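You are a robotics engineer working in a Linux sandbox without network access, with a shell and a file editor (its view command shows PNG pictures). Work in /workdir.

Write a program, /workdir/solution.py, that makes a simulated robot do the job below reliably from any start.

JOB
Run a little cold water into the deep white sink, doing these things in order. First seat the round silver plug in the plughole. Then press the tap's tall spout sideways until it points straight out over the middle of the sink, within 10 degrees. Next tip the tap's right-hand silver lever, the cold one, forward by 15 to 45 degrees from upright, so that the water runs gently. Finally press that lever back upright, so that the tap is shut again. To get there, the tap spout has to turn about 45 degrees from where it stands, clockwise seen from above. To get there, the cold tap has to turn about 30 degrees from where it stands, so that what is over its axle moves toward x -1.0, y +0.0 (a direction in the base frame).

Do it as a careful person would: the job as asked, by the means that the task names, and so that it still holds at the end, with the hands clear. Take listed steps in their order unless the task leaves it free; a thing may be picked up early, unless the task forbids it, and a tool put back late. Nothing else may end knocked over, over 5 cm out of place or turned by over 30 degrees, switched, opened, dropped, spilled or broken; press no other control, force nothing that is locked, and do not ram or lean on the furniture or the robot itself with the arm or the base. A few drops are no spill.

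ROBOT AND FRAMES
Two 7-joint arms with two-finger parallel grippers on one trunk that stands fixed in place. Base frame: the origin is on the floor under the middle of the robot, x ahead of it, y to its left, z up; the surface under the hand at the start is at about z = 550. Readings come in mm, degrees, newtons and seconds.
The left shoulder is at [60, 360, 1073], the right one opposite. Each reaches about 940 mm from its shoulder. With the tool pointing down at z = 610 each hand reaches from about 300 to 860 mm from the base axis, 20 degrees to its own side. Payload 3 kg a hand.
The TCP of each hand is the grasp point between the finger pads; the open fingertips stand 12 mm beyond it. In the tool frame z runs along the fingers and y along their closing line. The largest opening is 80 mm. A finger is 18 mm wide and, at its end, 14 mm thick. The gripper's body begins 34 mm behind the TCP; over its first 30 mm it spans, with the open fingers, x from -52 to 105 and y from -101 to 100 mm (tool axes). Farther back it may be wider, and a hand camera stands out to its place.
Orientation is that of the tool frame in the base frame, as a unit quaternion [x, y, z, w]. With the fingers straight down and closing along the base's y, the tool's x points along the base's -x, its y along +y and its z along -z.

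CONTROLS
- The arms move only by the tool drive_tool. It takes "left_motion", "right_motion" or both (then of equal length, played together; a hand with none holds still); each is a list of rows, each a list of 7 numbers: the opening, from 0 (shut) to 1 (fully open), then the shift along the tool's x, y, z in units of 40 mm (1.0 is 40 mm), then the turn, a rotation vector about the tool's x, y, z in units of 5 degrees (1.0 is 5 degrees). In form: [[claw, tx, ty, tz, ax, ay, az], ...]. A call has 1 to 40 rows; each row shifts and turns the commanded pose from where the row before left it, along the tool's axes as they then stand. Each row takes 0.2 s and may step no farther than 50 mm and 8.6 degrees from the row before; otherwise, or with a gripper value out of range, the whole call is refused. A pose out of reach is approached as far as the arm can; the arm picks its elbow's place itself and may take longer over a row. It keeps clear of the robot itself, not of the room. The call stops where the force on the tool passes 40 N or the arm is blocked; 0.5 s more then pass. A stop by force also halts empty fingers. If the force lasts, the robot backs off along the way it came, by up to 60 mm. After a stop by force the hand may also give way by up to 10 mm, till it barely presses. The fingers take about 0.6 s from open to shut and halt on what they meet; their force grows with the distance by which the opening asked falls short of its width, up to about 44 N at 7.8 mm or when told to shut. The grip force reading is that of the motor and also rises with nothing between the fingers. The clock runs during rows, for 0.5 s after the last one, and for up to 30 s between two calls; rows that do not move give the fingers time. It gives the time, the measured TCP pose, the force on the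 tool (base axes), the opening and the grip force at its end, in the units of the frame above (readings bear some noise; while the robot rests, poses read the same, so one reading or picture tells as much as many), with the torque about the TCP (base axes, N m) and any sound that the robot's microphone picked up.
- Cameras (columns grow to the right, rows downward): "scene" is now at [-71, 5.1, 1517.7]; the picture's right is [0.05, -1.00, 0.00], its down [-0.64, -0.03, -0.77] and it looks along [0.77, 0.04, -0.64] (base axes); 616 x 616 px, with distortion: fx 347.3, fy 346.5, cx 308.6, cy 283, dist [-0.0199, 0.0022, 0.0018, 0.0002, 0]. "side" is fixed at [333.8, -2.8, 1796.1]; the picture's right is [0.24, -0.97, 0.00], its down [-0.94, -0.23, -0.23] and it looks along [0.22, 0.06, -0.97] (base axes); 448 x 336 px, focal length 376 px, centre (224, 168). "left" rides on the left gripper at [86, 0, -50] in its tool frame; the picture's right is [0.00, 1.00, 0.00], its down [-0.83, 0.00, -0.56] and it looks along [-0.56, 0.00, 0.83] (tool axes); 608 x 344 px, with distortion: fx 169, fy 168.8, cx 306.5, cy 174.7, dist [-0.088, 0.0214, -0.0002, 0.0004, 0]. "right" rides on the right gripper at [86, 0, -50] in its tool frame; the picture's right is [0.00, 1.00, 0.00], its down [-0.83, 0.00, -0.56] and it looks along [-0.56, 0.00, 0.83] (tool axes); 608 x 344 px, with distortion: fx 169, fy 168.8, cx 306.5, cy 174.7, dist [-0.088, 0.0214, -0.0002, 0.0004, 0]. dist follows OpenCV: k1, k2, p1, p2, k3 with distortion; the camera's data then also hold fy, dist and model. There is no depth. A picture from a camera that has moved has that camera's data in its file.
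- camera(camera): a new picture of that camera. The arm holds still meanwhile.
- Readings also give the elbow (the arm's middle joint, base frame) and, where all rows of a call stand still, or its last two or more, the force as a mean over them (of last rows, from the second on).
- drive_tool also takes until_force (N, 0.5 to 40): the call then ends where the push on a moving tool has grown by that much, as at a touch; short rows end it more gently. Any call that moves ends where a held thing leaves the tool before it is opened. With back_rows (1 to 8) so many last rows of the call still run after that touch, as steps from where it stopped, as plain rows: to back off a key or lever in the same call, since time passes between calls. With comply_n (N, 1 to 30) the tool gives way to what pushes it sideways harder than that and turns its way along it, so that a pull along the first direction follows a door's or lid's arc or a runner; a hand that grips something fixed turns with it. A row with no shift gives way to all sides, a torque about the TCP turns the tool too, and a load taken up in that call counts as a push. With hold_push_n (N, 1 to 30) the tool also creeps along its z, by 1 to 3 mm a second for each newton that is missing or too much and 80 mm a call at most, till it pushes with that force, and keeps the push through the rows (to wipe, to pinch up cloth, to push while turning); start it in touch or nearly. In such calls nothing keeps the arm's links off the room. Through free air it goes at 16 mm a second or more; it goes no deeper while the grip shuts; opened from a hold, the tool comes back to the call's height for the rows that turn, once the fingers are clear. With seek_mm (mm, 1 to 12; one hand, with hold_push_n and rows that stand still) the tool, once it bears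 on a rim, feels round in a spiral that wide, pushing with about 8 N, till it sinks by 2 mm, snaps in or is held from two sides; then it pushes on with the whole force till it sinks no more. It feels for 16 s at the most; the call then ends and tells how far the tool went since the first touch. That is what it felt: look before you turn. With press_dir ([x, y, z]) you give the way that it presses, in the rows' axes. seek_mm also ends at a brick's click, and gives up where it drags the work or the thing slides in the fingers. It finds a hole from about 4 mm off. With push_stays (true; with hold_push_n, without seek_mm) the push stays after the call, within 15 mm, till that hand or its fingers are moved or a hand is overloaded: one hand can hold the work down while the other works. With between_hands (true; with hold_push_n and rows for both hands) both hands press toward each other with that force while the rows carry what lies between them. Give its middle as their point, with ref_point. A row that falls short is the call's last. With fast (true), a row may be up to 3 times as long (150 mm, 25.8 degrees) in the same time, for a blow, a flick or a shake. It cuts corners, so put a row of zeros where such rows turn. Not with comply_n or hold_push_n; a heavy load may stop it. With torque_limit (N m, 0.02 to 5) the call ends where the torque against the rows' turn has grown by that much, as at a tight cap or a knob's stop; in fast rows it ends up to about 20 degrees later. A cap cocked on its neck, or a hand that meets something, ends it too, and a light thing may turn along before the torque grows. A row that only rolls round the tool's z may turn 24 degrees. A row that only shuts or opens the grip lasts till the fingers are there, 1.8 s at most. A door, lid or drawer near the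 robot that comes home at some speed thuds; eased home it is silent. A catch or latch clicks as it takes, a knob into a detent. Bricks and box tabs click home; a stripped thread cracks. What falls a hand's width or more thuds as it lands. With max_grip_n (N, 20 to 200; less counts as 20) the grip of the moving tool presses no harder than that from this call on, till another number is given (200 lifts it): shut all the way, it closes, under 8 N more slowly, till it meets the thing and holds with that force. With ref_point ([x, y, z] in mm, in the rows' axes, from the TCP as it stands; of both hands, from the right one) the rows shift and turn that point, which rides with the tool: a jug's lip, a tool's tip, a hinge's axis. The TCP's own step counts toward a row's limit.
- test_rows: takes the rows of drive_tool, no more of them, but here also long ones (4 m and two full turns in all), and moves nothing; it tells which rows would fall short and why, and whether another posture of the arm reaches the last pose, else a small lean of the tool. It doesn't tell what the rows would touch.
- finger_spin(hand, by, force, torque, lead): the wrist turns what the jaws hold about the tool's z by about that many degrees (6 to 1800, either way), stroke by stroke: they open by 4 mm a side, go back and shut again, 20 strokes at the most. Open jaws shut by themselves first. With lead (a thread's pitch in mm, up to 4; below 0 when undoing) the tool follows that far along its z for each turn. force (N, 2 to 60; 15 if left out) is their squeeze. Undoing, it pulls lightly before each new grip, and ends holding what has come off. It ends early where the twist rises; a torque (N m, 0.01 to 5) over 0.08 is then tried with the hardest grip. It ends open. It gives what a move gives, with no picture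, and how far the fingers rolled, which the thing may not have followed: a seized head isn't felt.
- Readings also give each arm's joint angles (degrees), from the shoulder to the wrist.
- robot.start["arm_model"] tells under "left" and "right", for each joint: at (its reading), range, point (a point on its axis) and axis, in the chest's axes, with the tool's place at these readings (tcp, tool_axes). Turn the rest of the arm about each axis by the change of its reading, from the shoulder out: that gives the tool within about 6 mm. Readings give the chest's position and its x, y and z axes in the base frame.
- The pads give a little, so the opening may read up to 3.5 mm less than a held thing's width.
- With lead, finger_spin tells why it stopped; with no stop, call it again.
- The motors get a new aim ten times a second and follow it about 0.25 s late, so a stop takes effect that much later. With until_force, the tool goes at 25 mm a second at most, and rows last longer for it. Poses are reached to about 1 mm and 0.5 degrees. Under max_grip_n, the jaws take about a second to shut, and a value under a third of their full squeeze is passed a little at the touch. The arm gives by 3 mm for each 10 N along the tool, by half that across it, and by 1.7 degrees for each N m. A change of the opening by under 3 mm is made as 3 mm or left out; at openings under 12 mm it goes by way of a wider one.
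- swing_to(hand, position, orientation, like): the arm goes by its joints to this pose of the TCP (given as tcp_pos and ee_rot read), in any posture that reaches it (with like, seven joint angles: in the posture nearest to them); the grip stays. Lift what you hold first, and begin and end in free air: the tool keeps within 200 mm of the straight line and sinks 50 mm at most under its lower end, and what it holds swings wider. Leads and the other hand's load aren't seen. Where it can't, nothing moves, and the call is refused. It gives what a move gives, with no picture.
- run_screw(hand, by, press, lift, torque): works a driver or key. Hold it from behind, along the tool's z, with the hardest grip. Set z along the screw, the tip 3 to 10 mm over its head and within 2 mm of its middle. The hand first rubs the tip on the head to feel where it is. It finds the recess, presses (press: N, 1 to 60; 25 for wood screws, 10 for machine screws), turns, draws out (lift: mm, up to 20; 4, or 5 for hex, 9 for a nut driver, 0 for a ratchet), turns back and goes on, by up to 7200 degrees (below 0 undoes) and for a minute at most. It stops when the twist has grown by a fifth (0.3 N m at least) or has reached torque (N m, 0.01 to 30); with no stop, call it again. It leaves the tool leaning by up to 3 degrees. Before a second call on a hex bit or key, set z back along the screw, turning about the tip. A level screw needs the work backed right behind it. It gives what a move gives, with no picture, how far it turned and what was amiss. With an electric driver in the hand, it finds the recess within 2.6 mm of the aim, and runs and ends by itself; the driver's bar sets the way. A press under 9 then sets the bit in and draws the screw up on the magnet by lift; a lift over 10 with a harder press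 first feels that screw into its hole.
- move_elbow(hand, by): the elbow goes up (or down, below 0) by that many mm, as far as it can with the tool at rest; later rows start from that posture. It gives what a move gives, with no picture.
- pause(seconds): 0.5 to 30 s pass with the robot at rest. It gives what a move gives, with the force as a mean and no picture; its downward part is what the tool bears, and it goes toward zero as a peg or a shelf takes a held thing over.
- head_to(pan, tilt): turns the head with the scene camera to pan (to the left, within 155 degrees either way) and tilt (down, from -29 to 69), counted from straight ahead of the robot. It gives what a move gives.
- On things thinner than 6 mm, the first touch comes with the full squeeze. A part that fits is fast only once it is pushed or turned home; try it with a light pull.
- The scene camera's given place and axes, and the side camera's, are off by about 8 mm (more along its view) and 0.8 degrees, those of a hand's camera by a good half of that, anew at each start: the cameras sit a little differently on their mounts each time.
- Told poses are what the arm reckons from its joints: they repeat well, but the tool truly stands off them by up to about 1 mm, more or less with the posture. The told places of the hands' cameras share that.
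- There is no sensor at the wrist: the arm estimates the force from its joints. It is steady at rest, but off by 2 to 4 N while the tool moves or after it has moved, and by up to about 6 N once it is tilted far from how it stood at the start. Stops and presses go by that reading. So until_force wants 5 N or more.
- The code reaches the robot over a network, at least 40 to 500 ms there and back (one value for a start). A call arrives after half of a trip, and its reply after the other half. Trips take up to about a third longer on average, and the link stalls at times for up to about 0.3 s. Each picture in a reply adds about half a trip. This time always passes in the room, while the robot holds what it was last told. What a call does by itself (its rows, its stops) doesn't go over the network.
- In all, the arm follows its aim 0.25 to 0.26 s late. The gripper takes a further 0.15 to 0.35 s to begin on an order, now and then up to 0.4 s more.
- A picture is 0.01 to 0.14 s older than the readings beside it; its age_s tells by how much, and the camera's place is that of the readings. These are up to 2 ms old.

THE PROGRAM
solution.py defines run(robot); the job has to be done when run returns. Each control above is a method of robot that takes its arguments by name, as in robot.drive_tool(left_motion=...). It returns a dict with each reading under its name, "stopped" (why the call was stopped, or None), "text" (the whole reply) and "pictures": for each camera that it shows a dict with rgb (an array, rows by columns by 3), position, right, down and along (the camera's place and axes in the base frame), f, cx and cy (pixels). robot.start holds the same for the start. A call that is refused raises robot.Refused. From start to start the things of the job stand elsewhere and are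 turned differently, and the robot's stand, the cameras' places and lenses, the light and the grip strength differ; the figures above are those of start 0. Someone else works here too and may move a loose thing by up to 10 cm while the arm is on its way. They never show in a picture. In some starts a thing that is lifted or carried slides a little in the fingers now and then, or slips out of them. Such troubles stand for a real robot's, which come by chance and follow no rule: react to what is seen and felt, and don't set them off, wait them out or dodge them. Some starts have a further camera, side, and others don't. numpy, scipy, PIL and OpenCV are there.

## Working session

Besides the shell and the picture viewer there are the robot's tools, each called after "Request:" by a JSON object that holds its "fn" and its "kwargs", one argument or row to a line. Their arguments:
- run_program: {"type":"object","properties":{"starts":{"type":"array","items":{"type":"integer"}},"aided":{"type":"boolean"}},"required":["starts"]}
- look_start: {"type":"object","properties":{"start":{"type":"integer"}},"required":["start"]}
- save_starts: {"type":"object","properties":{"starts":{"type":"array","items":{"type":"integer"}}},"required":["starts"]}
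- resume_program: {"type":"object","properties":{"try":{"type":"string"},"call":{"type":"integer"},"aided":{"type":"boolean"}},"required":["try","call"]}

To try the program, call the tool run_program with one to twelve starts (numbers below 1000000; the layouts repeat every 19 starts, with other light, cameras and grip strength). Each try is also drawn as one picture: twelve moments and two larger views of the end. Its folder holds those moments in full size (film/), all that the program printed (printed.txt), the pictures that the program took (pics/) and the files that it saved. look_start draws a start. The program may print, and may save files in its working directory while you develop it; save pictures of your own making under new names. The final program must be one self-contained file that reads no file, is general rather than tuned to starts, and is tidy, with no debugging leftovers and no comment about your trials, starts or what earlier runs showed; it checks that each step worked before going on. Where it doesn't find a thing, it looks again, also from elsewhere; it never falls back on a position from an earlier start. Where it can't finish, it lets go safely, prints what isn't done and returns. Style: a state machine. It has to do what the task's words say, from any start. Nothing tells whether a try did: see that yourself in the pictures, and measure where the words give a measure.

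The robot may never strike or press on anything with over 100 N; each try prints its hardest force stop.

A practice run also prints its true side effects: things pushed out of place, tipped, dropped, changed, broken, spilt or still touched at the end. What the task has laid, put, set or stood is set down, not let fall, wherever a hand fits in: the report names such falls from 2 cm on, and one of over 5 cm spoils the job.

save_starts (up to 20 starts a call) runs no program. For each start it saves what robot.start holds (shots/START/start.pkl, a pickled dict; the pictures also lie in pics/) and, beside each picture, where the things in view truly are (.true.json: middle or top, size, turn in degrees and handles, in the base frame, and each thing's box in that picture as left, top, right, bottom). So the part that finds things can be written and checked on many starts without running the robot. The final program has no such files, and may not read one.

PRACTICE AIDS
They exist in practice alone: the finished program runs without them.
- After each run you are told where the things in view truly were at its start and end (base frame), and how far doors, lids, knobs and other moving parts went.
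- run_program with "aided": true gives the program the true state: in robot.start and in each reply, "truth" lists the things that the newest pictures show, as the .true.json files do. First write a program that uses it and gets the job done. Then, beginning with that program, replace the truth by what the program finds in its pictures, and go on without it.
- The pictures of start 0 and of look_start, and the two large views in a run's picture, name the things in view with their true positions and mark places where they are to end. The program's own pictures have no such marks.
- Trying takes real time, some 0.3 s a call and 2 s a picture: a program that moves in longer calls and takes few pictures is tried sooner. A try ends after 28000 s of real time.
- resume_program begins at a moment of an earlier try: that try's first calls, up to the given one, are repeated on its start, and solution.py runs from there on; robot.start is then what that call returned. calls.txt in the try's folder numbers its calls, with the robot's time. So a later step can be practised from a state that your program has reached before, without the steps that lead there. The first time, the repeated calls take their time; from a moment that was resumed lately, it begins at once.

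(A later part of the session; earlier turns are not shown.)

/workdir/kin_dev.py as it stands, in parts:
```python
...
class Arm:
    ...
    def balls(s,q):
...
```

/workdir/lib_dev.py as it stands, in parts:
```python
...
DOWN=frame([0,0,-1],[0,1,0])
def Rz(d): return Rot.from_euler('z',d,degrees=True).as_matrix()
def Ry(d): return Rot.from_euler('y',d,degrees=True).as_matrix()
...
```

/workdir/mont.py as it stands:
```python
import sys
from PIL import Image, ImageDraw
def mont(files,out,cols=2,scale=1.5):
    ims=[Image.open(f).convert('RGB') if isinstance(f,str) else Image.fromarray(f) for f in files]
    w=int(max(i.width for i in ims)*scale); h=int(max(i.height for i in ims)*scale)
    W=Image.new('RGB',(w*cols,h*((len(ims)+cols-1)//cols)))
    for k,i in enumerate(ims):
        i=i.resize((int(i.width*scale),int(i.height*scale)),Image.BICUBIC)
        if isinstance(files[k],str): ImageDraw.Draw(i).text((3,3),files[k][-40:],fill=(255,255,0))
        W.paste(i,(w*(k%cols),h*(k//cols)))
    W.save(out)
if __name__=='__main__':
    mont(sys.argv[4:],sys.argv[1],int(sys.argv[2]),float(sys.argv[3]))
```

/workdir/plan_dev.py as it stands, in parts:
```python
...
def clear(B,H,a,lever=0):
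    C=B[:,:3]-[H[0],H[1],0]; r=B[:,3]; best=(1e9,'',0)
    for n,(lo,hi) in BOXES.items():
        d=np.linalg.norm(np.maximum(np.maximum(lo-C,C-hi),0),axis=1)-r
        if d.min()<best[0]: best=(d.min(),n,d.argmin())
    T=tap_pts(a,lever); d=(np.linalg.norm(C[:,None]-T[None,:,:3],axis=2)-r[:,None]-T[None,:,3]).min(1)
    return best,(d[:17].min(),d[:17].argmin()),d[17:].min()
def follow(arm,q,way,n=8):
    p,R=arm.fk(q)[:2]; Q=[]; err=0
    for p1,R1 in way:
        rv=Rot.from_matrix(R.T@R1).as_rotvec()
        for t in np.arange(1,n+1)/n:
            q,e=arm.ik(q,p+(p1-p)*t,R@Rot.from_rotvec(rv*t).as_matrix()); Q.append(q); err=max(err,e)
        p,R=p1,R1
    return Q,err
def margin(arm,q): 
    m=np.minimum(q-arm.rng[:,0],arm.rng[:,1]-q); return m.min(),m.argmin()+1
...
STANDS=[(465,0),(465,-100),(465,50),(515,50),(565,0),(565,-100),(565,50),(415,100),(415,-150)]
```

View /workdir/my/a.png

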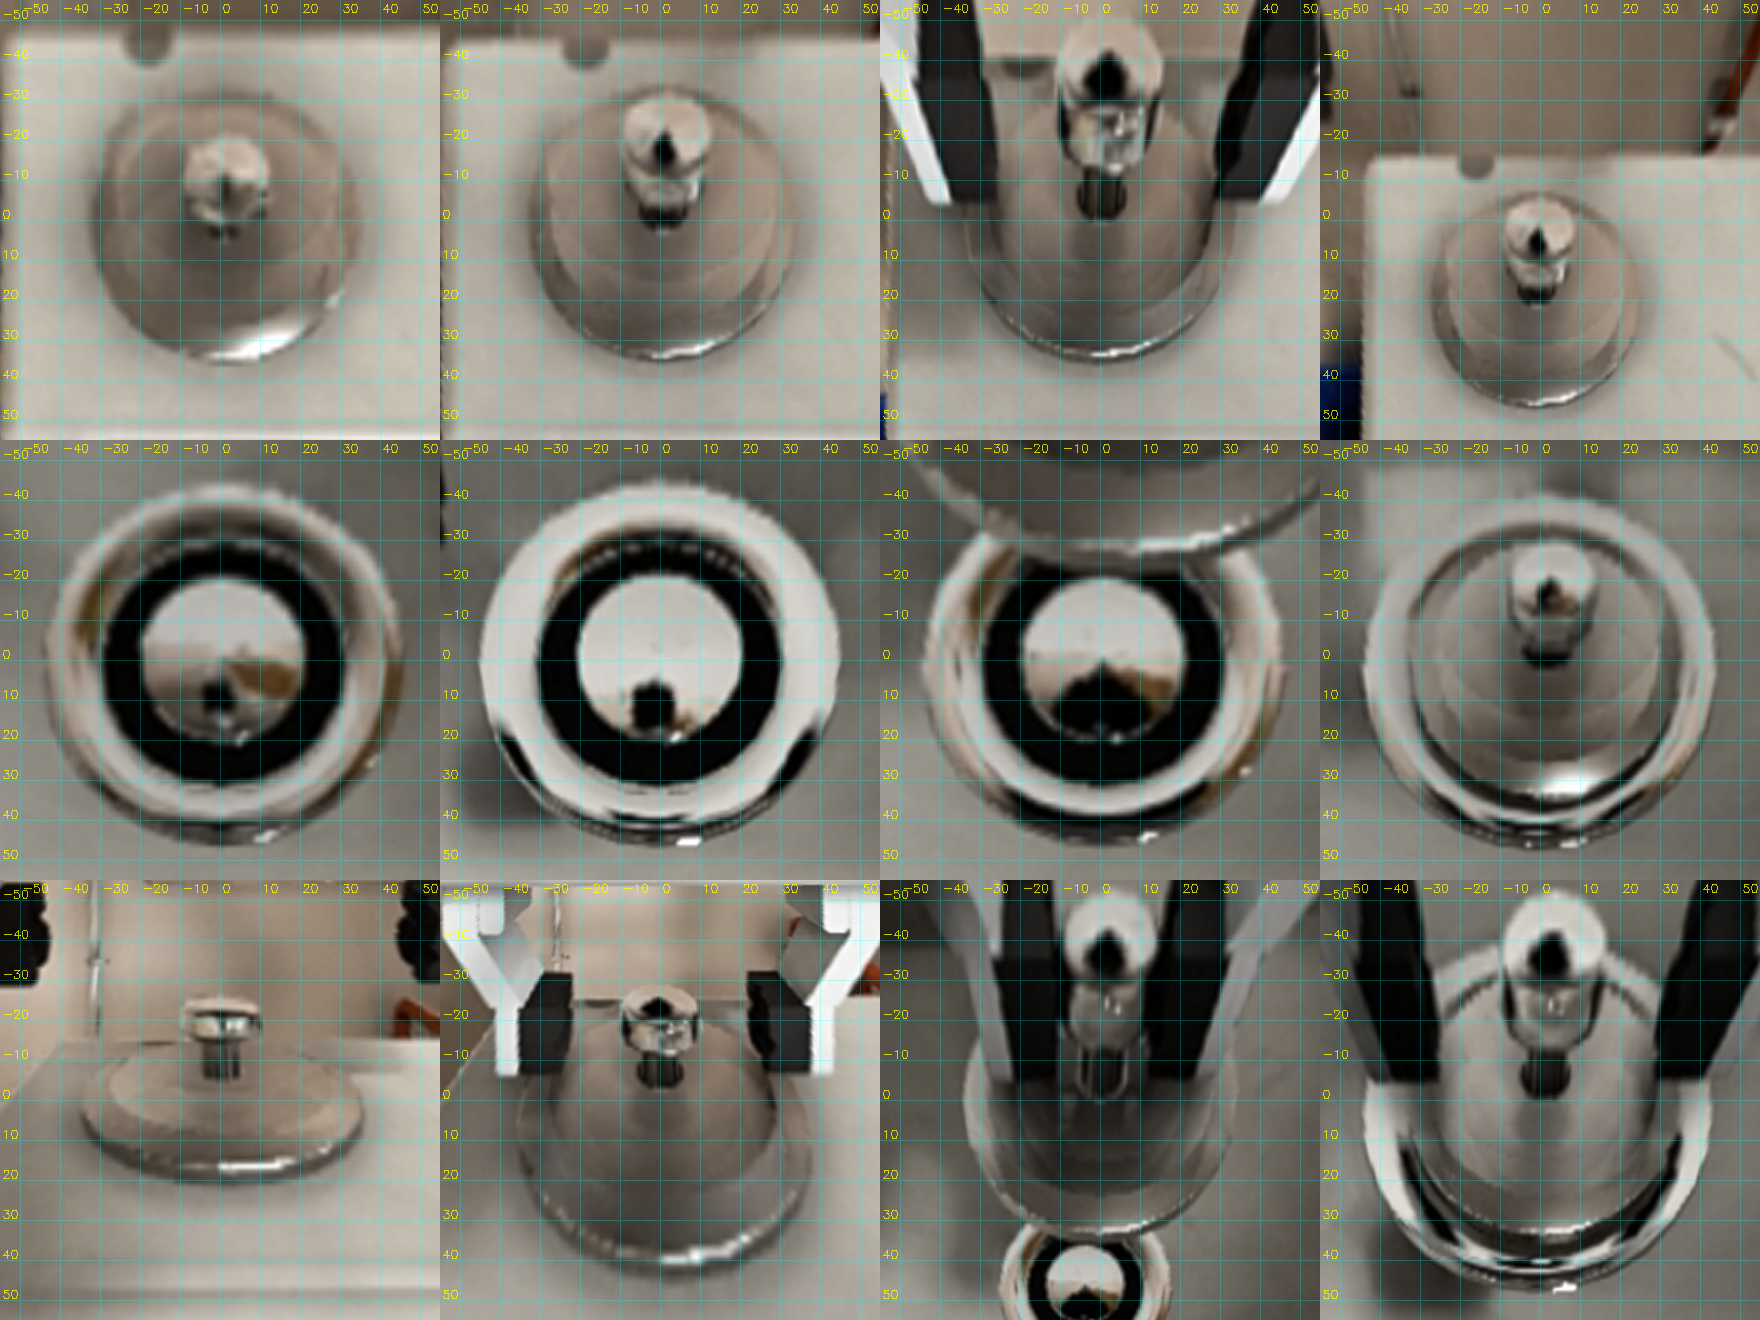

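```bash
cd /workdir; cat > t2.py <<'E'
from plan_dev import *
QL=np.array([7.6,9.2,6.1,99.1,-1.0,71.9,13.9])
def inner(B,H):
    C=B[:,:3]-[H[0],H[1],0]; z=np.minimum(C[:,2],860); k=(z-550)/310
    m=np.min([C[:,0]+(243+25*k),(178+33*k)-C[:,0],(245+26*k)-np.abs(C[:,1])],0)
    d=np.hypot(np.maximum(m,0),np.maximum(C[:,2]-860,0))-B[:,3]
    return d.min(),d.argmin()
for H in STANDS:
    print(H)
    for tilt in(0,8,16,24):
        R=Ry(-tilt)@DOWN; out=[]
        P=np.array([H[0]+269,H[1]+220,884.])
        Q,e=follow(AL,QL,[(P+[0,0,70],R),(P,R)],4); q=Q[-1]
        out.append('grasp e%.0f q4 %.0f cl %.0f|'%(e,q[3],min(clear(AL.balls(q),H,45)[1][0],clear(AL.balls(q),H,45)[2])))
        for yaw in(0,-45,-90,45,90,150):
            S=Rz(yaw)@R; h=np.array([*H,0.])
            Q,e=follow(AL,q,[(P+[-100,-30,40],R),(h+[0,40,940],S),(h+[0,0,573],S)],5)
            c=min(inner(AL.balls(x),H) for x in Q[7:]); t=min(min(clear(AL.balls(x),H,45)[1][0],clear(AL.balls(x),H,45)[2]) for x in Q[5:])
            out.append('%d: e%.0f m%.0f c%.0f(%d) t%.0f;'%(yaw,e,min(margin(AL,x)[0] for x in Q[7:]),*c,t))
        print('  ',tilt,*out)
E
python3 t2.py
```

```text
(465, 0)
   0 grasp e0 q4 94 cl 33| 0: e0 m37 c94(11) t95; -45: e0 m37 c96(11) t106; -90: e0 m36 c79(25) t111; 45: e0 m23 c92(11) t83; 90: e45 m0 c79(17) t73; 150: e124 m0 c33(8) t61;
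   8 grasp e0 q4 102 cl 34| 0: e0 m34 c81(11) t103; -45: e0 m29 c76(11) t114; -90: e0 m34 c79(25) t122; 45: e0 m3 c84(11) t92; 90: e68 m0 c77(9) t81; 150: e151 m0 c22(7) t67;
   16 grasp e0 q4 108 cl 38| 0: e0 m9 c95(10) t112; -45: e0 m16 c55(11) t123; -90: e0 m27 c79(25) t131; 45: e0 m0 c60(10) t100; 90: e49 m0 c55(9) t89; 150: e165 m0 c4(7) t74;
   24 grasp e0 q4 113 cl 41| 0: e0 m0 c57(9) t120; -45: e0 m5 c32(11) t131; -90: e0 m22 c78(25) t139; 45: e1 m0 c32(10) t106; 90: e19 m0 c31(8) t90; 150: e172 m0 c11(7) t62;
(465, -100)
   0 grasp e0 q4 86 cl 33| 0: e0 m31 c95(10) t95; -45: e0 m31 c99(11) t106; -90: e0 m30 c79(25) t111; 45: e0 m19 c91(10) t83; 90: e30 m0 c72(9) t73; 150: e207 m0 c-5(8) t61;
   8 grasp e0 q4 94 cl 34| 0: e0 m32 c77(10) t103; -45: e0 m31 c83(11) t114; -90: e0 m30 c79(25) t122; 45: e0 m5 c76(10) t92; 90: e18 m0 c49(9) t81; 150: e224 m0 c2(7) t67;
   16 grasp e0 q4 100 cl 38| 0: e0 m26 c70(10) t112; -45: e0 m28 c71(10) t123; -90: e0 m29 c79(25) t131; 45: e0 m0 c56(10) t100; 90: e13 m0 c15(8) t89; 150: e234 m0 c7(7) t74;
   24 grasp e0 q4 105 cl 42| 0: e0 m3 c73(9) t120; -45: e0 m14 c58(12) t131; -90: e0 m25 c58(8) t139; 45: e1 m0 c26(9) t106; 90: e12 m0 c-21(8) t90; 150: e244 m0 c27(4) t62;
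(465, 50)
   0 grasp e0 q4 96 cl 33| 0: e0 m35 c92(11) t95; -45: e0 m35 c94(11) t106; -90: e0 m35 c79(25) t111; 45: e0 m26 c91(11) t83; 90: e25 m0 c79(17) t73; 150: e231 m0 c58(8) t61;
   8 grasp e0 q4 104 cl 34| 0: e0 m29 c82(11) t103; -45: e0 m24 c72(11) t114; -90: e0 m30 c79(25) t122; 45: e0 m2 c86(11) t92; 90: e65 m0 c79(17) t81; 150: e115 m0 c33(7) t67;
   16 grasp e0 q4 110 cl 38| 0: e0 m0 c93(11) t112; -45: e0 m12 c50(11) t123; -90: e0 m24 c79(25) t131; 45: e0 m0 c63(10) t100; 90: e83 m0 c68(9) t89; 150: e133 m0 c10(7) t74;
   24 grasp e0 q4 115 cl 41| 0: e32 m0 c9(8) t120; -45: e8 m0 c58(12) t131; -90: e0 m21 c78(25) t139; 45: e1 m0 c34(10) t106; 90: e20 m0 c48(9) t91; 150: e142 m0 c6(7) t62;
(515, 50)
   0 grasp e0 q4 81 cl 33| 0: e0 m36 c91(11) t95; -45: e0 m36 c92(11) t106; -90: e0 m36 c79(25) t111; 45: e0 m34 c91(11) t83; 90: e7 m0 c79(17) t73; 150: e91 m0 c34(8) t61;
   8 grasp e0 q4 90 cl 34| 0: e0 m34 c68(11) t103; -45: e0 m31 c70(11) t114; -90: e0 m35 c79(25) t122; 45: e0 m16 c73(10) t92; 90: e33 m0 c79(17) t81; 150: e122 m0 c14(7) t67;
   16 grasp e0 q4 97 cl 38| 0: e0 m24 c62(10) t112; -45: e0 m18 c50(11) t123; -90: e0 m31 c79(25) t131; 45: e0 m0 c60(10) t100; 90: e36 m0 c63(9) t89; 150: e139 m0 c-4(7) t74;
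   24 grasp e0 q4 103 cl 42| 0: e0 m0 c53(9) t120; -45: e0 m7 c37(11) t131; -90: e0 m28 c78(25) t139; 45: e0 m0 c33(10) t106; 90: e9 m0 c42(9) t90; 150: e151 m0 c13(7) t62;
(565, 0)
   0 grasp e0 q4 54 cl 33| 0: e0 m31 c83(10) t95; -45: e0 m30 c84(10) t106; -90: e0 m29 c79(25) t111; 45: e0 m31 c82(10) t83; 90: e4 m0 c79(17) t73; 150: e143 m0 c-4(8) t61;
   8 grasp e0 q4 69 cl 34| 0: e0 m31 c57(10) t103; -45: e0 m31 c68(10) t114; -90: e0 m29 c79(25) t122; 45: e0 m23 c59(10) t92; 90: e12 m0 c64(9) t81; 150: e168 m0 c-6(7) t67;
   16 grasp e0 q4 79 cl 38| 0: e0 m30 c37(10) t112; -45: e0 m29 c51(11) t123; -90: e0 m28 c79(25) t131; 45: e0 m11 c42(10) t100; 90: e10 m0 c41(9) t89; 150: e186 m0 c9(7) t74;
   24 grasp e0 q4 87 cl 42| 0: e0 m27 c25(9) t120; -45: e0 m17 c32(11) t131; -90: e0 m24 c60(7) t139; 45: e0 m4 c21(9) t106; 90: e5 m0 c11(8) t90; 150: e203 m0 c29(4) t62;
(565, -100)
   0 grasp e8 q4 23 cl 34| 0: e319 m0 c20(3) t61; -45: e317 m0 c19(3) t61; -90: e316 m0 c18(3) t60; 45: e325 m0 c19(4) t62; 90: e565 m0 c-52(16) t62; 150: e841 m0 c-52(16) t63;
   8 grasp e0 q4 56 cl 34| 0: e0 m24 c51(10) t103; -45: e0 m23 c62(10) t114; -90: e0 m21 c79(25) t122; 45: e0 m20 c50(9) t92; 90: e10 m0 c29(8) t81; 150: e252 m0 c11(8) t67;
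   16 grasp e0 q4 69 cl 38| 0: e0 m24 c33(9) t112; -45: e0 m24 c48(10) t123; -90: e0 m20 c60(7) t131; 45: e0 m11 c31(9) t100; 90: e13 m0 c-9(8) t89; 150: e279 m0 c29(4) t74;
   24 grasp e0 q4 77 cl 42| 0: e0 m23 c19(9) t120; -45: e0 m23 c34(10) t131; -90: e0 m17 c33(7) t139; 45: e0 m4 c12(9) t106; 90: e53 m0 c15(9) t90; 150: e323 m0 c32(4) t62;
(565, 50)
   0 grasp e0 q4 59 cl 33| 0: e0 m33 c86(10) t95; -45: e0 m33 c87(10) t106; -90: e0 m32 c79(25) t111; 45: e0 m33 c87(10) t83; 90: e0 m1 c79(17) t73; 150: e104 m0 c13(8) t61;
   8 grasp e0 q4 73 cl 34| 0: e0 m33 c59(10) t103; -45: e0 m33 c70(11) t114; -90: e0 m32 c79(25) t122; 45: e0 m25 c63(10) t92; 90: e10 m0 c76(9) t81; 150: e132 m0 c-1(7) t67;
   16 grasp e0 q4 82 cl 38| 0: e0 m30 c39(10) t112; -45: e0 m25 c50(11) t123; -90: e0 m30 c79(25) t131; 45: e0 m12 c45(10) t100; 90: e12 m0 c55(9) t89; 150: e151 m0 c2(7) t74;
   24 grasp e0 q4 89 cl 42| 0: e0 m20 c26(9) t120; -45: e0 m14 c34(11) t131; -90: e0 m26 c72(7) t139; 45: e0 m5 c25(9) t106; 90: e5 m0 c34(8) t90; 150: e166 m0 c23(7) t62;
(415, 100)
   0 grasp e0 q4 111 cl 33| 0: e0 m22 c95(11) t95; -45: e0 m22 c95(11) t106; -90: e0 m22 c79(25) t111; 45: e0 m17 c95(11) t83; 90: e24 m0 c79(17) t73; 150: e62 m0 c88(27) t61;
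   8 grasp e0 q4 117 cl 34| 0: e0 m4 c98(11) t103; -45: e0 m14 c70(11) t114; -90: e0 m19 c79(25) t122; 45: e0 m0 c88(11) t92; 90: e86 m0 c79(17) t81; 150: e145 m0 c61(4) t67;
   16 grasp e0 q4 123 cl 38| 0: e17 m0 c28(8) t112; -45: e9 m0 c78(12) t123; -90: e0 m8 c79(25) t131; 45: e13 m0 c67(10) t100; 90: e116 m0 c79(17) t88; 150: e305 m0 c38(7) t74;
   24 grasp e0 q4 127 cl 41| 0: e43 m0 c-9(8) t120; -45: e0 m9 c117(25) t127; -90: e0 m18 c67(11) t120; 45: e25 m0 c38(10) t106; 90: e114 m0 c67(9) t90; 150: e110 m0 c16(7) t50;
(415, -150)
   0 grasp e0 q4 94 cl 33| 0: e0 m30 c102(11) t95; -45: e0 m29 c100(25) t106; -90: e0 m29 c79(25) t111; 45: e0 m11 c99(11) t83; 90: e22 m0 c58(9) t73; 150: e247 m0 c-6(8) t61;
   8 grasp e0 q4 101 cl 34| 0: e0 m31 c88(10) t103; -45: e0 m30 c94(11) t114; -90: e0 m29 c79(25) t122; 45: e0 m0 c84(10) t92; 90: e19 m0 c33(8) t81; 150: e259 m0 c4(7) t67;
   16 grasp e0 q4 107 cl 38| 0: e0 m19 c84(10) t112; -45: e0 m30 c78(12) t123; -90: e0 m28 c72(12) t131; 45: e1 m0 c55(10) t100; 90: e21 m0 c-12(8) t89; 150: e266 m0 c13(7) t74;
   24 grasp e0 q4 110 cl 41| 0: e0 m0 c88(10) t120; -45: e0 m16 c38(11) t131; -90: e0 m25 c49(8) t139; 45: e5 m0 c24(9) t107; 90: e43 m0 c-7(8) t90; 150: e273 m0 c27(4) t62;
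```

```bash
cd /workdir && ls && cat lib_dev.py && cat kin_dev.py && cat vis_dev.py && cat padfit.py
```

```text
kin_dev.py
lib_dev.py
mont.py
my
padfit.py
pics
plan_dev.py
runs
shots
solution.py
start0
t1.py
t2.py
tab.py
vis_dev.py
import numpy as np, pickle
from scipy.spatial.transform import Rotation as Rot
def unit(v):
    v=np.asarray(v,float); return v/np.linalg.norm(v)
def frame(z,yhint):
    z=unit(z); y=np.asarray(yhint,float); y=unit(y-z*(y@z)); return np.column_stack([np.cross(y,z),y,z])
DOWN=frame([0,0,-1],[0,1,0])
def Rz(d): return Rot.from_euler('z',d,degrees=True).as_matrix()
def Ry(d): return Rot.from_euler('y',d,degrees=True).as_matrix()
def Rx(d): return Rot.from_euler('x',d,degrees=True).as_matrix()
class Dev:
    def __init__(s,robot):
        s.r=robot; s.last=robot.start; s.claw={'left':1.,'right':1.}; s.n=0
    def pose(s,h):
        return np.array(s.last[h+'_tcp_pos'],float),Rot.from_quat(s.last[h+'_ee_rot']).as_matrix()
    def rows(s,h,way,step=35,turn=7):
        p,R=s.pose(h); out=[]
        for q,S in way:
            q=np.asarray(q,float); S=R if S is None else S
            rv=Rot.from_matrix(R.T@S).as_rotvec()
            n=max(1,int(np.ceil(max(np.linalg.norm(q-p)/step,np.degrees(np.linalg.norm(rv))/turn))))
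            d=(q-p)/n; dR=Rot.from_rotvec(rv/n).as_matrix()
            for i in range(n):
                out.append([s.claw[h],*(R.T@d/40),*(np.degrees(rv/n)/5)]); R=R@dR
            p=q
        return [[float(x) for x in r] for r in out]
    def go(s,h,*way,step=35,turn=7,**kw):
        rows=s.rows(h,way,step,turn)
        for i in range(0,len(rows),40):
            s.last=s.r.drive_tool(**{h+'_motion':rows[i:i+40]},**kw)
            if s.last['stopped']: break
        s.show(h,'go',way[-1][0])
        if not kw and (s.last['stopped'] or np.linalg.norm(s.pose(h)[0]-way[-1][0])>14): raise RuntimeError(s.last['text'])
        return s.last
    def grip(s,h,c,**kw):
        s.claw[h]=c; s.last=s.r.drive_tool(**{h+'_motion':[[c,0,0,0,0,0,0]]*3},**kw); s.show(h,'grip',c)
    def show(s,h,*a):
        L=s.last
        print(h,*[np.round(x,1) if not isinstance(x,str) else x for x in a],'t',L['time_s'],'p',L[h+'_tcp_pos'],'F',L[h+'_wrist_force'],'op',L[h+'_opening'],L[h+'_grip_force'],'q',L[h+'_joint angles'],'stop',str(L['stopped'])[:70],[k+':'+str(L[k]) for k in L if any(w in k for w in('sound','hear','lean','click','thud','water'))])
    def snap(s,cam,tag=''):
        rep=s.r.camera(camera=cam); s.n+=1
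        pickle.dump({**s.last,**rep},open(f'snap_{s.n:02d}_{cam}_{tag}.pkl','wb'))
        return rep['pictures'][cam]

def tr(d,cam='scene'):
    rep=d.r.camera(camera=cam); d.n+=1
    pickle.dump({**d.last,**rep},open(f'snap_{d.n:02d}_{cam}_t.pkl','wb'))
    print('   truth',d.n,cam,[(t['name'],t.get('now',t.get('centre'))) for t in rep.get('truth',[]) if t['name'] in('plug','tap spout','cold tap')])
import numpy as np, pickle
from scipy.spatial.transform import Rotation as Rot
from lib_dev import *
def rotm(a,ang):
    K=np.array([[0,-a[2],a[1]],[a[2],0,-a[0]],[-a[1],a[0],0]]); return np.eye(3)+np.sin(ang)*K+(1-np.cos(ang))*K@K
class Arm:
    def __init__(s,start,h):
        m=start['arm_model'][h]; s.at=np.array(m['at']); s.rng=np.array(m['range']); c=np.array(start['chest position'])
        s.pt=np.array(m['point'])+c; s.ax=np.array([unit(a) for a in m['axis']]); s.tcp=np.array(m['tcp'])+c
        s.side=1 if h=='right' else -1
        s.R0=Rot.from_matrix(np.array(m['tool_axes']).T).as_matrix()
    def fk(s,q):
        R=np.eye(3); t=np.zeros(3); P=[];A=[]
        for i in range(7):
            p=R@s.pt[i]+t; a=R@s.ax[i]; P.append(p); A.append(a)
            M=rotm(a,np.radians(q[i]-s.at[i])); R=M@R; t=M@(t-p)+p
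        return R@s.tcp+t,R@s.R0,np.array(P),np.array(A)
    def ik(s,q,p,R,n=30):
        q=np.array(q,float)
        for _ in range(n):
            x,S,P,A=s.fk(q); e=np.r_[(p-x)/300,Rot.from_matrix(R@S.T).as_rotvec()]
            if np.abs(e).max()<1e-3: break
            J=np.vstack([np.cross(A,x-P).T/300,A.T])
            q=np.clip(q+np.degrees(J.T@np.linalg.solve(J@J.T+1e-3*np.eye(6),e)),s.rng[:,0],s.rng[:,1])
        return q,np.abs(e).max()*300
    def balls(s,q):
        x,R,P,A=s.fk(q); B=[]
        el,wr=P[3],P[5]; f=A[4]*np.sign(A[4]@(wr-el)); e0=wr-384*f
        for t in(.4,.7): B.append((*(P[1]+t*(P[2]-P[1])),62))
        B+=[(*P[2],62),(*(el+45*A[3]),62),(*(el-45*A[3]),62),(*e0,60)]
        for t,r in((70,58),(140,56)): B.append((*(e0+t*f),r))
        sd=s.side*A[5]; J=x-207*R[:,2]
        for t,o,r in((200,35,50),(250,65,45),(300,80,45),(384,80,52)): B.append((*(e0+t*f+o*sd),r))
        B+=[(*wr,56),(*J,56),(*(J-42*R[:,2]),48),(*(J+50*R[:,2]),50),(*(J+88*R[:,2]),52)]
        for y in(-72,-36,0,36,72):
            for z in(-62,-90): B.append((*(x+R@[0,y,z]),36))
        B+=[(*(x+R@[86,0,-55]),26),(*(x+R@[50,0,-80]),22)]
        return np.array(B)
SIDE=1
import numpy as np, cv2, pickle, glob, json
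from PIL import Image
def project(pic,X):
    X=np.asarray(X,float); d=X-np.asarray(pic['position'])
    z=d@np.asarray(pic['along']); z=np.where(z>1,z,np.nan)
    x=d@np.asarray(pic['right'])/z; y=d@np.asarray(pic['down'])/z
    k=pic.get('dist'); 
    if k is not None:
        k1,k2,p1,p2,k3=k; r2=x*x+y*y; g=1+r2*(k1+r2*(k2+r2*k3))
        x,y=x*g+2*p1*x*y+p2*(r2+2*x*x),y*g+p1*(r2+2*y*y)+2*p2*x*y
    return np.stack([pic['f']*x+pic['cx'],pic.get('fy',pic['f'])*y+pic['cy']],-1)
def ortho(pic,o,u,v,nu,nv):
    a,b=np.meshgrid(np.arange(nu),np.arange(nv))
    X=np.asarray(o,float)+a[...,None]*np.asarray(u,float)+b[...,None]*np.asarray(v,float)
    uv=np.nan_to_num(project(pic,X),nan=-10).astype(np.float32)
    return cv2.remap(np.ascontiguousarray(pic['rgb']),uv[...,0],uv[...,1],cv2.INTER_CUBIC)
def grid(pic,o,u,v,ra,rb,s,tick):
    """plane o + a*u + b*v, a in ra, b in rb, s px per mm"""
    u=np.array(u,float);v=np.array(v,float)
    im=ortho(pic,np.array(o)+ra[0]*u+rb[0]*v,u/s,v/s,int((ra[1]-ra[0])*s),int((rb[1]-rb[0])*s)).copy()
    ov=im.copy()
    for a in range(-2000,2000,tick):
        x=int((a-ra[0])*s); y=int((a-rb[0])*s)
        if 0<=x<im.shape[1]: cv2.line(ov,(x,0),(x,5000),(0,255,255),1); cv2.putText(im,str(a),(x+2,12),0,0.4,(255,255,0),1)
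        if 0<=y<im.shape[0]: cv2.line(ov,(0,y),(5000,y),(0,255,255),1); cv2.putText(im,str(a),(2,y-2),0,0.4,(255,255,0),1)
    return cv2.addWeighted(im,0.75,ov,0.25,0)
def shot(i,c): return pickle.load(open(f'shots/{i}/start.pkl','rb'))['pictures'][c]
def hole(i):
    for t in json.load(open(f'shots/{i}/pics/000_scene.true.json'))['things']:
        if 'hole' in t['name']: return np.array(t['top'])
def snap(run,n):
    s=pickle.load(open(glob.glob(f'runs/{run:03d}_*/snap_{n:02d}_*')[0],'rb')); return list(s['pictures'].values())[0]
def loadpic(png):
    p=json.load(open(png[:-4]+'.json')); p['rgb']=np.array(Image.open(png).convert('RGB')); 
    for k in('position','right','down','along'): p[k]=np.array(p[k])
    return p
import numpy as np, cv2, pickle, itertools
from scipy.ndimage import map_coordinates
from scipy.spatial.transform import Rotation as Rot
from vis_dev import project
def unit(v): return v/np.linalg.norm(v,axis=-1,keepdims=True)
D=[]
for i in range(39):
    s=pickle.load(open(f'shots/{i}/start.pkl','rb'))
    for h in('left','right'):
        p=dict(s['pictures'][h]); R=Rot.from_quat(s[h+'_ee_rot']).as_matrix(); t=np.array(s[h+'_tcp_pos'])
        if i<3: print(np.round(R.T@(p['position']-t),1),np.round(R.T@p['along'],3),s[h+'_opening'])
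        p.update(position=np.array([86.,0,-50]),right=np.array([0,1.,0]),down=unit(np.array([-.8272,0,-.5619])),along=unit(np.array([-.5619,0,.8272])))
        g=cv2.GaussianBlur(np.sqrt(p['rgb'].astype(np.float32).max(2)),(0,0),.8); D.append((p,g))
def outline(par):
    hx,yi,yo,zt,zb=par
    V=np.array([[hx,yi+1,zt],[hx,yo,zt],[hx,yo,zb],[-hx,yo,zb],[-hx,yi+1,zb]]); t=np.linspace(.15,.85,6)[:,None]
    P=np.vstack([a+(b-a)*t for a,b in zip(V,V[1:])]); T=np.repeat(np.diff(V,axis=0),6,0)
    N=unit(np.cross(T,P-[86,0,-50]))
    return np.vstack([P,P*[1,-1,1]]),np.vstack([N,N*[1,-1,1]])
def score(d,par,S):
    p,g=d; P,N=outline(par)
    def at(X):
        uv=project(p,X[None]-S[:,None]); return map_coordinates(g,[uv[...,1],uv[...,0]],order=1,mode='nearest')
    return np.clip(at(P+.7*N)-at(P-.7*N),-3,8).mean(1)
def best(d,par,s0=np.zeros(3),span=14,n=7):
    while span>.05:
        G=s0+np.array(list(itertools.product(np.linspace(-span,span,2*n+1),repeat=3))); sc=score(d,par,G); s0=G[sc.argmax()]; span*=1.3/n if n>2 else .5; n=2
    return s0,sc.max()
par=np.array([8.7,41.5,50,12,-6.])
S=np.array([best(d,par,n=10)[0] for d in D])
from scipy.optimize import minimize
for it in range(4):
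    print(par.round(2),S.mean(0).round(2),S.std(0).round(2))
    S0=S-S.mean(0)
    par=minimize(lambda q:-np.mean([score(d,q,s[None])[0] for d,s in zip(D,S0)]),par+np.array([0,0,0,-1,-1])*(S.mean(0)[2]+S.mean(0)[0]*.6),method='Nelder-Mead',options=dict(initial_simplex=None,maxfev=300)).x
    r=[best(d,par,n=10) for d in D]; S=np.array([x[0] for x in r])
print(par.round(2),S.mean(0).round(2),S.std(0).round(2),np.abs(S).max(0),np.sort([x[1] for x in r]).round(1)[[0,1,2,20,40,-1]]); print(S[:6].round(1))
from mont import mont
ims=[]
for k in(0,1,2,4,19,31):
    p=D[k][0]; im=cv2.resize(p['rgb'][205:295,180:435],None,fx=3.5,fy=3.5,interpolation=cv2.INTER_CUBIC)
    for u in (project(p,outline(par)[0]-S[k])-[179.5,204.5])*3.5: cv2.circle(im,(int(u[0]),int(u[1])),1,(255,0,0),-1)
    ims.append(im)
mont(ims,'my/a.png',2,1)
```

```bash
cd /workdir && cat plan_dev.py && cat mont.py && cat solution.py && ls runs runs/005* runs/004* | head -80
```

```text
from kin_dev import *
BOXES={'front':([-290,-285,530],[-262,285,862]),'left':([-290,268,530],[220,285,862]),'right':([-290,-285,530],[220,-268,862]),
 'ledge':([205,-280,530],[322,280,860]),'counter':([25,-2000,0],[600,-297,912]),'mangle':([240,-760,900],[375,-325,1172]),'board':([60,-700,900],[250,-355,1025]),
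 'screw':([265,-575,1170],[345,-485,1220]),'wall':([500,-2000,0],[600,2000,3000]),'switch':([105,285,1370],[170,375,1470]),'airer':([130,310,1400],[520,1200,1465]),'towel':([200,400,1170],[420,1200,1440]),
 'pegs':([280,-630,1490],[500,-380,1800])}
def tap_pts(a,lever=0):
    d=np.array([-np.cos(np.radians(a)),-np.sin(np.radians(a)),0]); o=np.array([272.,0,0]); P=[]
    for z in range(865,950,10): P.append((*(o+[0,0,z]),23))
    for z in range(950,1115,10): P.append((*(o+[0,0,z]),13))
    for t in np.radians(np.arange(0,181,6)): P.append((*(o+d*(95-95*np.cos(t))+[0,0,1115+95*np.sin(t)]),13))
    for z in range(1070,1115,10): P.append((*(o+d*190+[0,0,z]),14))
    for s,l in((1,0),(-1,lever)):
        for y in range(20,70,10): P.append((*(o+[0,s*y,910]),12))
        for h in range(10,85,6): P.append((*(o+[-h*np.sin(np.radians(l)),s*(64+h*.125),910+h*np.cos(np.radians(l))]),7))
    return np.array(P)
def clear(B,H,a,lever=0):
    C=B[:,:3]-[H[0],H[1],0]; r=B[:,3]; best=(1e9,'',0)
    for n,(lo,hi) in BOXES.items():
        d=np.linalg.norm(np.maximum(np.maximum(lo-C,C-hi),0),axis=1)-r
        if d.min()<best[0]: best=(d.min(),n,d.argmin())
    T=tap_pts(a,lever); d=(np.linalg.norm(C[:,None]-T[None,:,:3],axis=2)-r[:,None]-T[None,:,3]).min(1)
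    return best,(d[:17].min(),d[:17].argmin()),d[17:].min()
def follow(arm,q,way,n=8):
    p,R=arm.fk(q)[:2]; Q=[]; err=0
    for p1,R1 in way:
        rv=Rot.from_matrix(R.T@R1).as_rotvec()
        for t in np.arange(1,n+1)/n:
            q,e=arm.ik(q,p+(p1-p)*t,R@Rot.from_rotvec(rv*t).as_matrix()); Q.append(q); err=max(err,e)
        p,R=p1,R1
    return Q,err
def margin(arm,q): 
    m=np.minimum(q-arm.rng[:,0],arm.rng[:,1]-q); return m.min(),m.argmin()+1
st=pickle.load(open('shots/0/start.pkl','rb')); AR=Arm(st,'right'); AL=Arm(st,'left')
QR=np.array([9.2,-38.4,-2.8,128.1,-1.6,90.2,6.9])
STANDS=[(465,0),(465,-100),(465,50),(515,50),(565,0),(565,-100),(565,50),(415,100),(415,-150)]
import sys
from PIL import Image, ImageDraw
def mont(files,out,cols=2,scale=1.5):
    ims=[Image.open(f).convert('RGB') if isinstance(f,str) else Image.fromarray(f) for f in files]
    w=int(max(i.width for i in ims)*scale); h=int(max(i.height for i in ims)*scale)
    W=Image.new('RGB',(w*cols,h*((len(ims)+cols-1)//cols)))
    for k,i in enumerate(ims):
        i=i.resize((int(i.width*scale),int(i.height*scale)),Image.BICUBIC)
        if isinstance(files[k],str): ImageDraw.Draw(i).text((3,3),files[k][-40:],fill=(255,255,0))
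        W.paste(i,(w*(k%cols),h*(k//cols)))
    W.save(out)
if __name__=='__main__':
    mont(sys.argv[4:],sys.argv[1],int(sys.argv[2]),float(sys.argv[3]))
import numpy as np, pickle
from scipy.spatial.transform import Rotation as Rot
def unit(v):
    v=np.asarray(v,float); return v/np.linalg.norm(v)
def frame(z,yhint):
    z=unit(z); y=np.asarray(yhint,float); y=unit(y-z*(y@z)); return np.column_stack([np.cross(y,z),y,z])
DOWN=frame([0,0,-1],[0,1,0])
def Rz(d): return Rot.from_euler('z',d,degrees=True).as_matrix()
def Ry(d): return Rot.from_euler('y',d,degrees=True).as_matrix()
def Rx(d): return Rot.from_euler('x',d,degrees=True).as_matrix()
class Dev:
    def __init__(s,robot):
        s.r=robot; s.last=robot.start; s.claw={'left':1.,'right':1.}; s.n=0
    def pose(s,h):
        return np.array(s.last[h+'_tcp_pos'],float),Rot.from_quat(s.last[h+'_ee_rot']).as_matrix()
    def rows(s,h,way,step=35,turn=7):
        p,R=s.pose(h); out=[]
        for q,S in way:
            q=np.asarray(q,float); S=R if S is None else S
            rv=Rot.from_matrix(R.T@S).as_rotvec()
            n=max(1,int(np.ceil(max(np.linalg.norm(q-p)/step,np.degrees(np.linalg.norm(rv))/turn))))
            d=(q-p)/n; dR=Rot.from_rotvec(rv/n).as_matrix()
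            for i in range(n):
                out.append([s.claw[h],*(R.T@d/40),*(np.degrees(rv/n)/5)]); R=R@dR
            p=q
        return [[float(x) for x in r] for r in out]
    def go(s,h,*way,step=35,turn=7,**kw):
        rows=s.rows(h,way,step,turn)
        for i in range(0,len(rows),40):
            s.last=s.r.drive_tool(**{h+'_motion':rows[i:i+40]},**kw)
            if s.last['stopped']: break
        s.show(h,'go',way[-1][0])
        if not kw and (s.last['stopped'] or np.linalg.norm(s.pose(h)[0]-way[-1][0])>14): raise RuntimeError(s.last['text'])
        return s.last
    def grip(s,h,c,**kw):
        s.claw[h]=c; s.last=s.r.drive_tool(**{h+'_motion':[[c,0,0,0,0,0,0]]*3},**kw); s.show(h,'grip',c)
    def show(s,h,*a):
        L=s.last
        print(h,*[np.round(x,1) if not isinstance(x,str) else x for x in a],'t',L['time_s'],'p',L[h+'_tcp_pos'],'F',L[h+'_wrist_force'],'op',L[h+'_opening'],L[h+'_grip_force'],'q',L[h+'_joint angles'],'stop',str(L['stopped'])[:70],[k+':'+str(L[k]) for k in L if any(w in k for w in('sound','hear','lean','click','thud','water'))])
    def snap(s,cam,tag=''):
        rep=s.r.camera(camera=cam); s.n+=1
        pickle.dump({**s.last,**rep},open(f'snap_{s.n:02d}_{cam}_{tag}.pkl','wb'))
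        return rep['pictures'][cam]

def tr(d,cam='scene'):
    rep=d.r.camera(camera=cam); d.n+=1
    pickle.dump({**d.last,**rep},open(f'snap_{d.n:02d}_{cam}_t.pkl','wb'))
    print('   truth',d.n,cam,[(t['name'],t.get('now',t.get('centre'))) for t in rep.get('truth',[]) if t['name'] in('plug','tap spout','cold tap')])
def run(robot):
    d=Dev(robot)
    A=np.array([737.,0,0]); d.claw['left']=.6
    d.claw['right']=0
    def sp(a,off=0,back=0,el=50):
        rad=np.array([-np.cos(np.radians(a)),-np.sin(np.radians(a)),0]); tan=np.array([-np.sin(np.radians(a)),np.cos(np.radians(a)),0])
        out=rad*np.cos(np.radians(el))+[0,0,np.sin(np.radians(el))]
        return A+rad*95+[0,0,1115]+out*(95+back)+tan*off, frame(-out,tan)
    d.go('right',sp(45,-55,130)); tr(d,'right'); tr(d)
    d.go('right',sp(45,-55,0)); tr(d,'right')
    d.go('right',sp(45,-28),step=4); tr(d,'right')
    d.go('right',*[sp(a,-28) for a in np.arange(42,20,-1.5)]); tr(d,'right'); tr(d)
    d.go('right',*[sp(a,-28) for a in np.arange(19.5,-1,-1.5)]); tr(d,'right')
    d.go('right',sp(0,-60),sp(0,-60,100)); tr(d,'right'); tr(d)
    az,el=np.radians([62,43]); z=np.array([np.cos(az)*np.cos(el),np.sin(az)*np.cos(el),-np.sin(el)])
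    Rl=frame(z,[-1,0,0]); L=A+[0,-74,978]
    d.go('right',(A+[-150,-170,1230],sp(25)[1]),(L+[0,0,0]-130*z,Rl)); tr(d,'right'); tr(d)
    d.go('right',(L+[0,0,0]-55*z,Rl)); tr(d,'right')
    d.go('right',(L+[32,0,0]-45*z,Rl),(L+[32,0,0],Rl),step=15); tr(d,'right')
    for x in(20,10,0,-14):
        d.go('right',(L+[x,0,0],Rl),step=3); tr(d,'right')
    print(d.last['text'])
    d.go('right',(L+[-4,0,0],Rl),(L-55*z,Rl),step=15); tr(d,'right'); tr(d); tr(d,'side')
    d.go('right',(L+[-72,0,-6]-55*z,Rl),(L+[-72,0,-6],Rl),step=20); tr(d,'right')
    d.go('right',(L+[-35,0,0],Rl),step=3); tr(d,'right')
    d.go('right',(L+[-10,0,0],Rl),step=0.8,until_force=12); print(d.last['text']); tr(d,'right')
    d.go('right',(L+[-40,0,0],Rl),(L+[-40,0,0]-55*z,Rl),(L-55*z,Rl),step=20); tr(d,'right'); tr(d)
runs:
002_start0
003_start0
004_start0
005_start0

runs/004_start0:
calls.txt
film
film.png
pics
printed.txt
snap_01_left_t.pkl
snap_02_left_t.pkl
snap_03_left_t.pkl
snap_04_left_t.pkl
snap_05_left_t.pkl
snap_06_left_t.pkl
snap_07_left_t.pkl
snap_08_left_t.pkl
snap_09_left_t.pkl
snap_10_left_t.pkl
snap_11_left_t.pkl
snap_12_right_t.pkl
snap_13_scene_t.pkl
snap_14_right_t.pkl
snap_15_right_t.pkl
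snap_16_right_t.pkl
snap_17_scene_t.pkl
snap_18_right_t.pkl
snap_19_right_t.pkl
snap_20_scene_t.pkl
snap_21_right_t.pkl
snap_22_scene_t.pkl
snap_23_right_t.pkl
snap_24_right_t.pkl
snap_25_right_t.pkl
snap_26_right_t.pkl
snap_27_right_t.pkl
snap_28_right_t.pkl
snap_29_scene_t.pkl
snap_30_side_t.pkl
snap_31_right_t.pkl
snap_32_right_t.pkl
snap_33_right_t.pkl
snap_34_right_t.pkl
snap_35_scene_t.pkl
solution.py

runs/005_start0:
calls.txt
film
film.png
pics
printed.txt
snap_01_right_t.pkl
snap_02_scene_t.pkl
snap_03_right_t.pkl
snap_04_right_t.pkl
snap_05_right_t.pkl
snap_06_scene_t.pkl
snap_07_right_t.pkl
snap_08_right_t.pkl
snap_09_scene_t.pkl
snap_10_right_t.pkl
snap_11_scene_t.pkl
snap_12_right_t.pkl
snap_13_right_t.pkl
snap_14_right_t.pkl
snap_15_right_t.pkl
snap_16_right_t.pkl
snap_17_right_t.pkl
snap_18_right_t.pkl
snap_19_scene_t.pkl
snap_20_side_t.pkl
snap_21_right_t.pkl
snap_22_right_t.pkl
snap_23_right_t.pkl
snap_24_right_t.pkl
snap_25_scene_t.pkl
```

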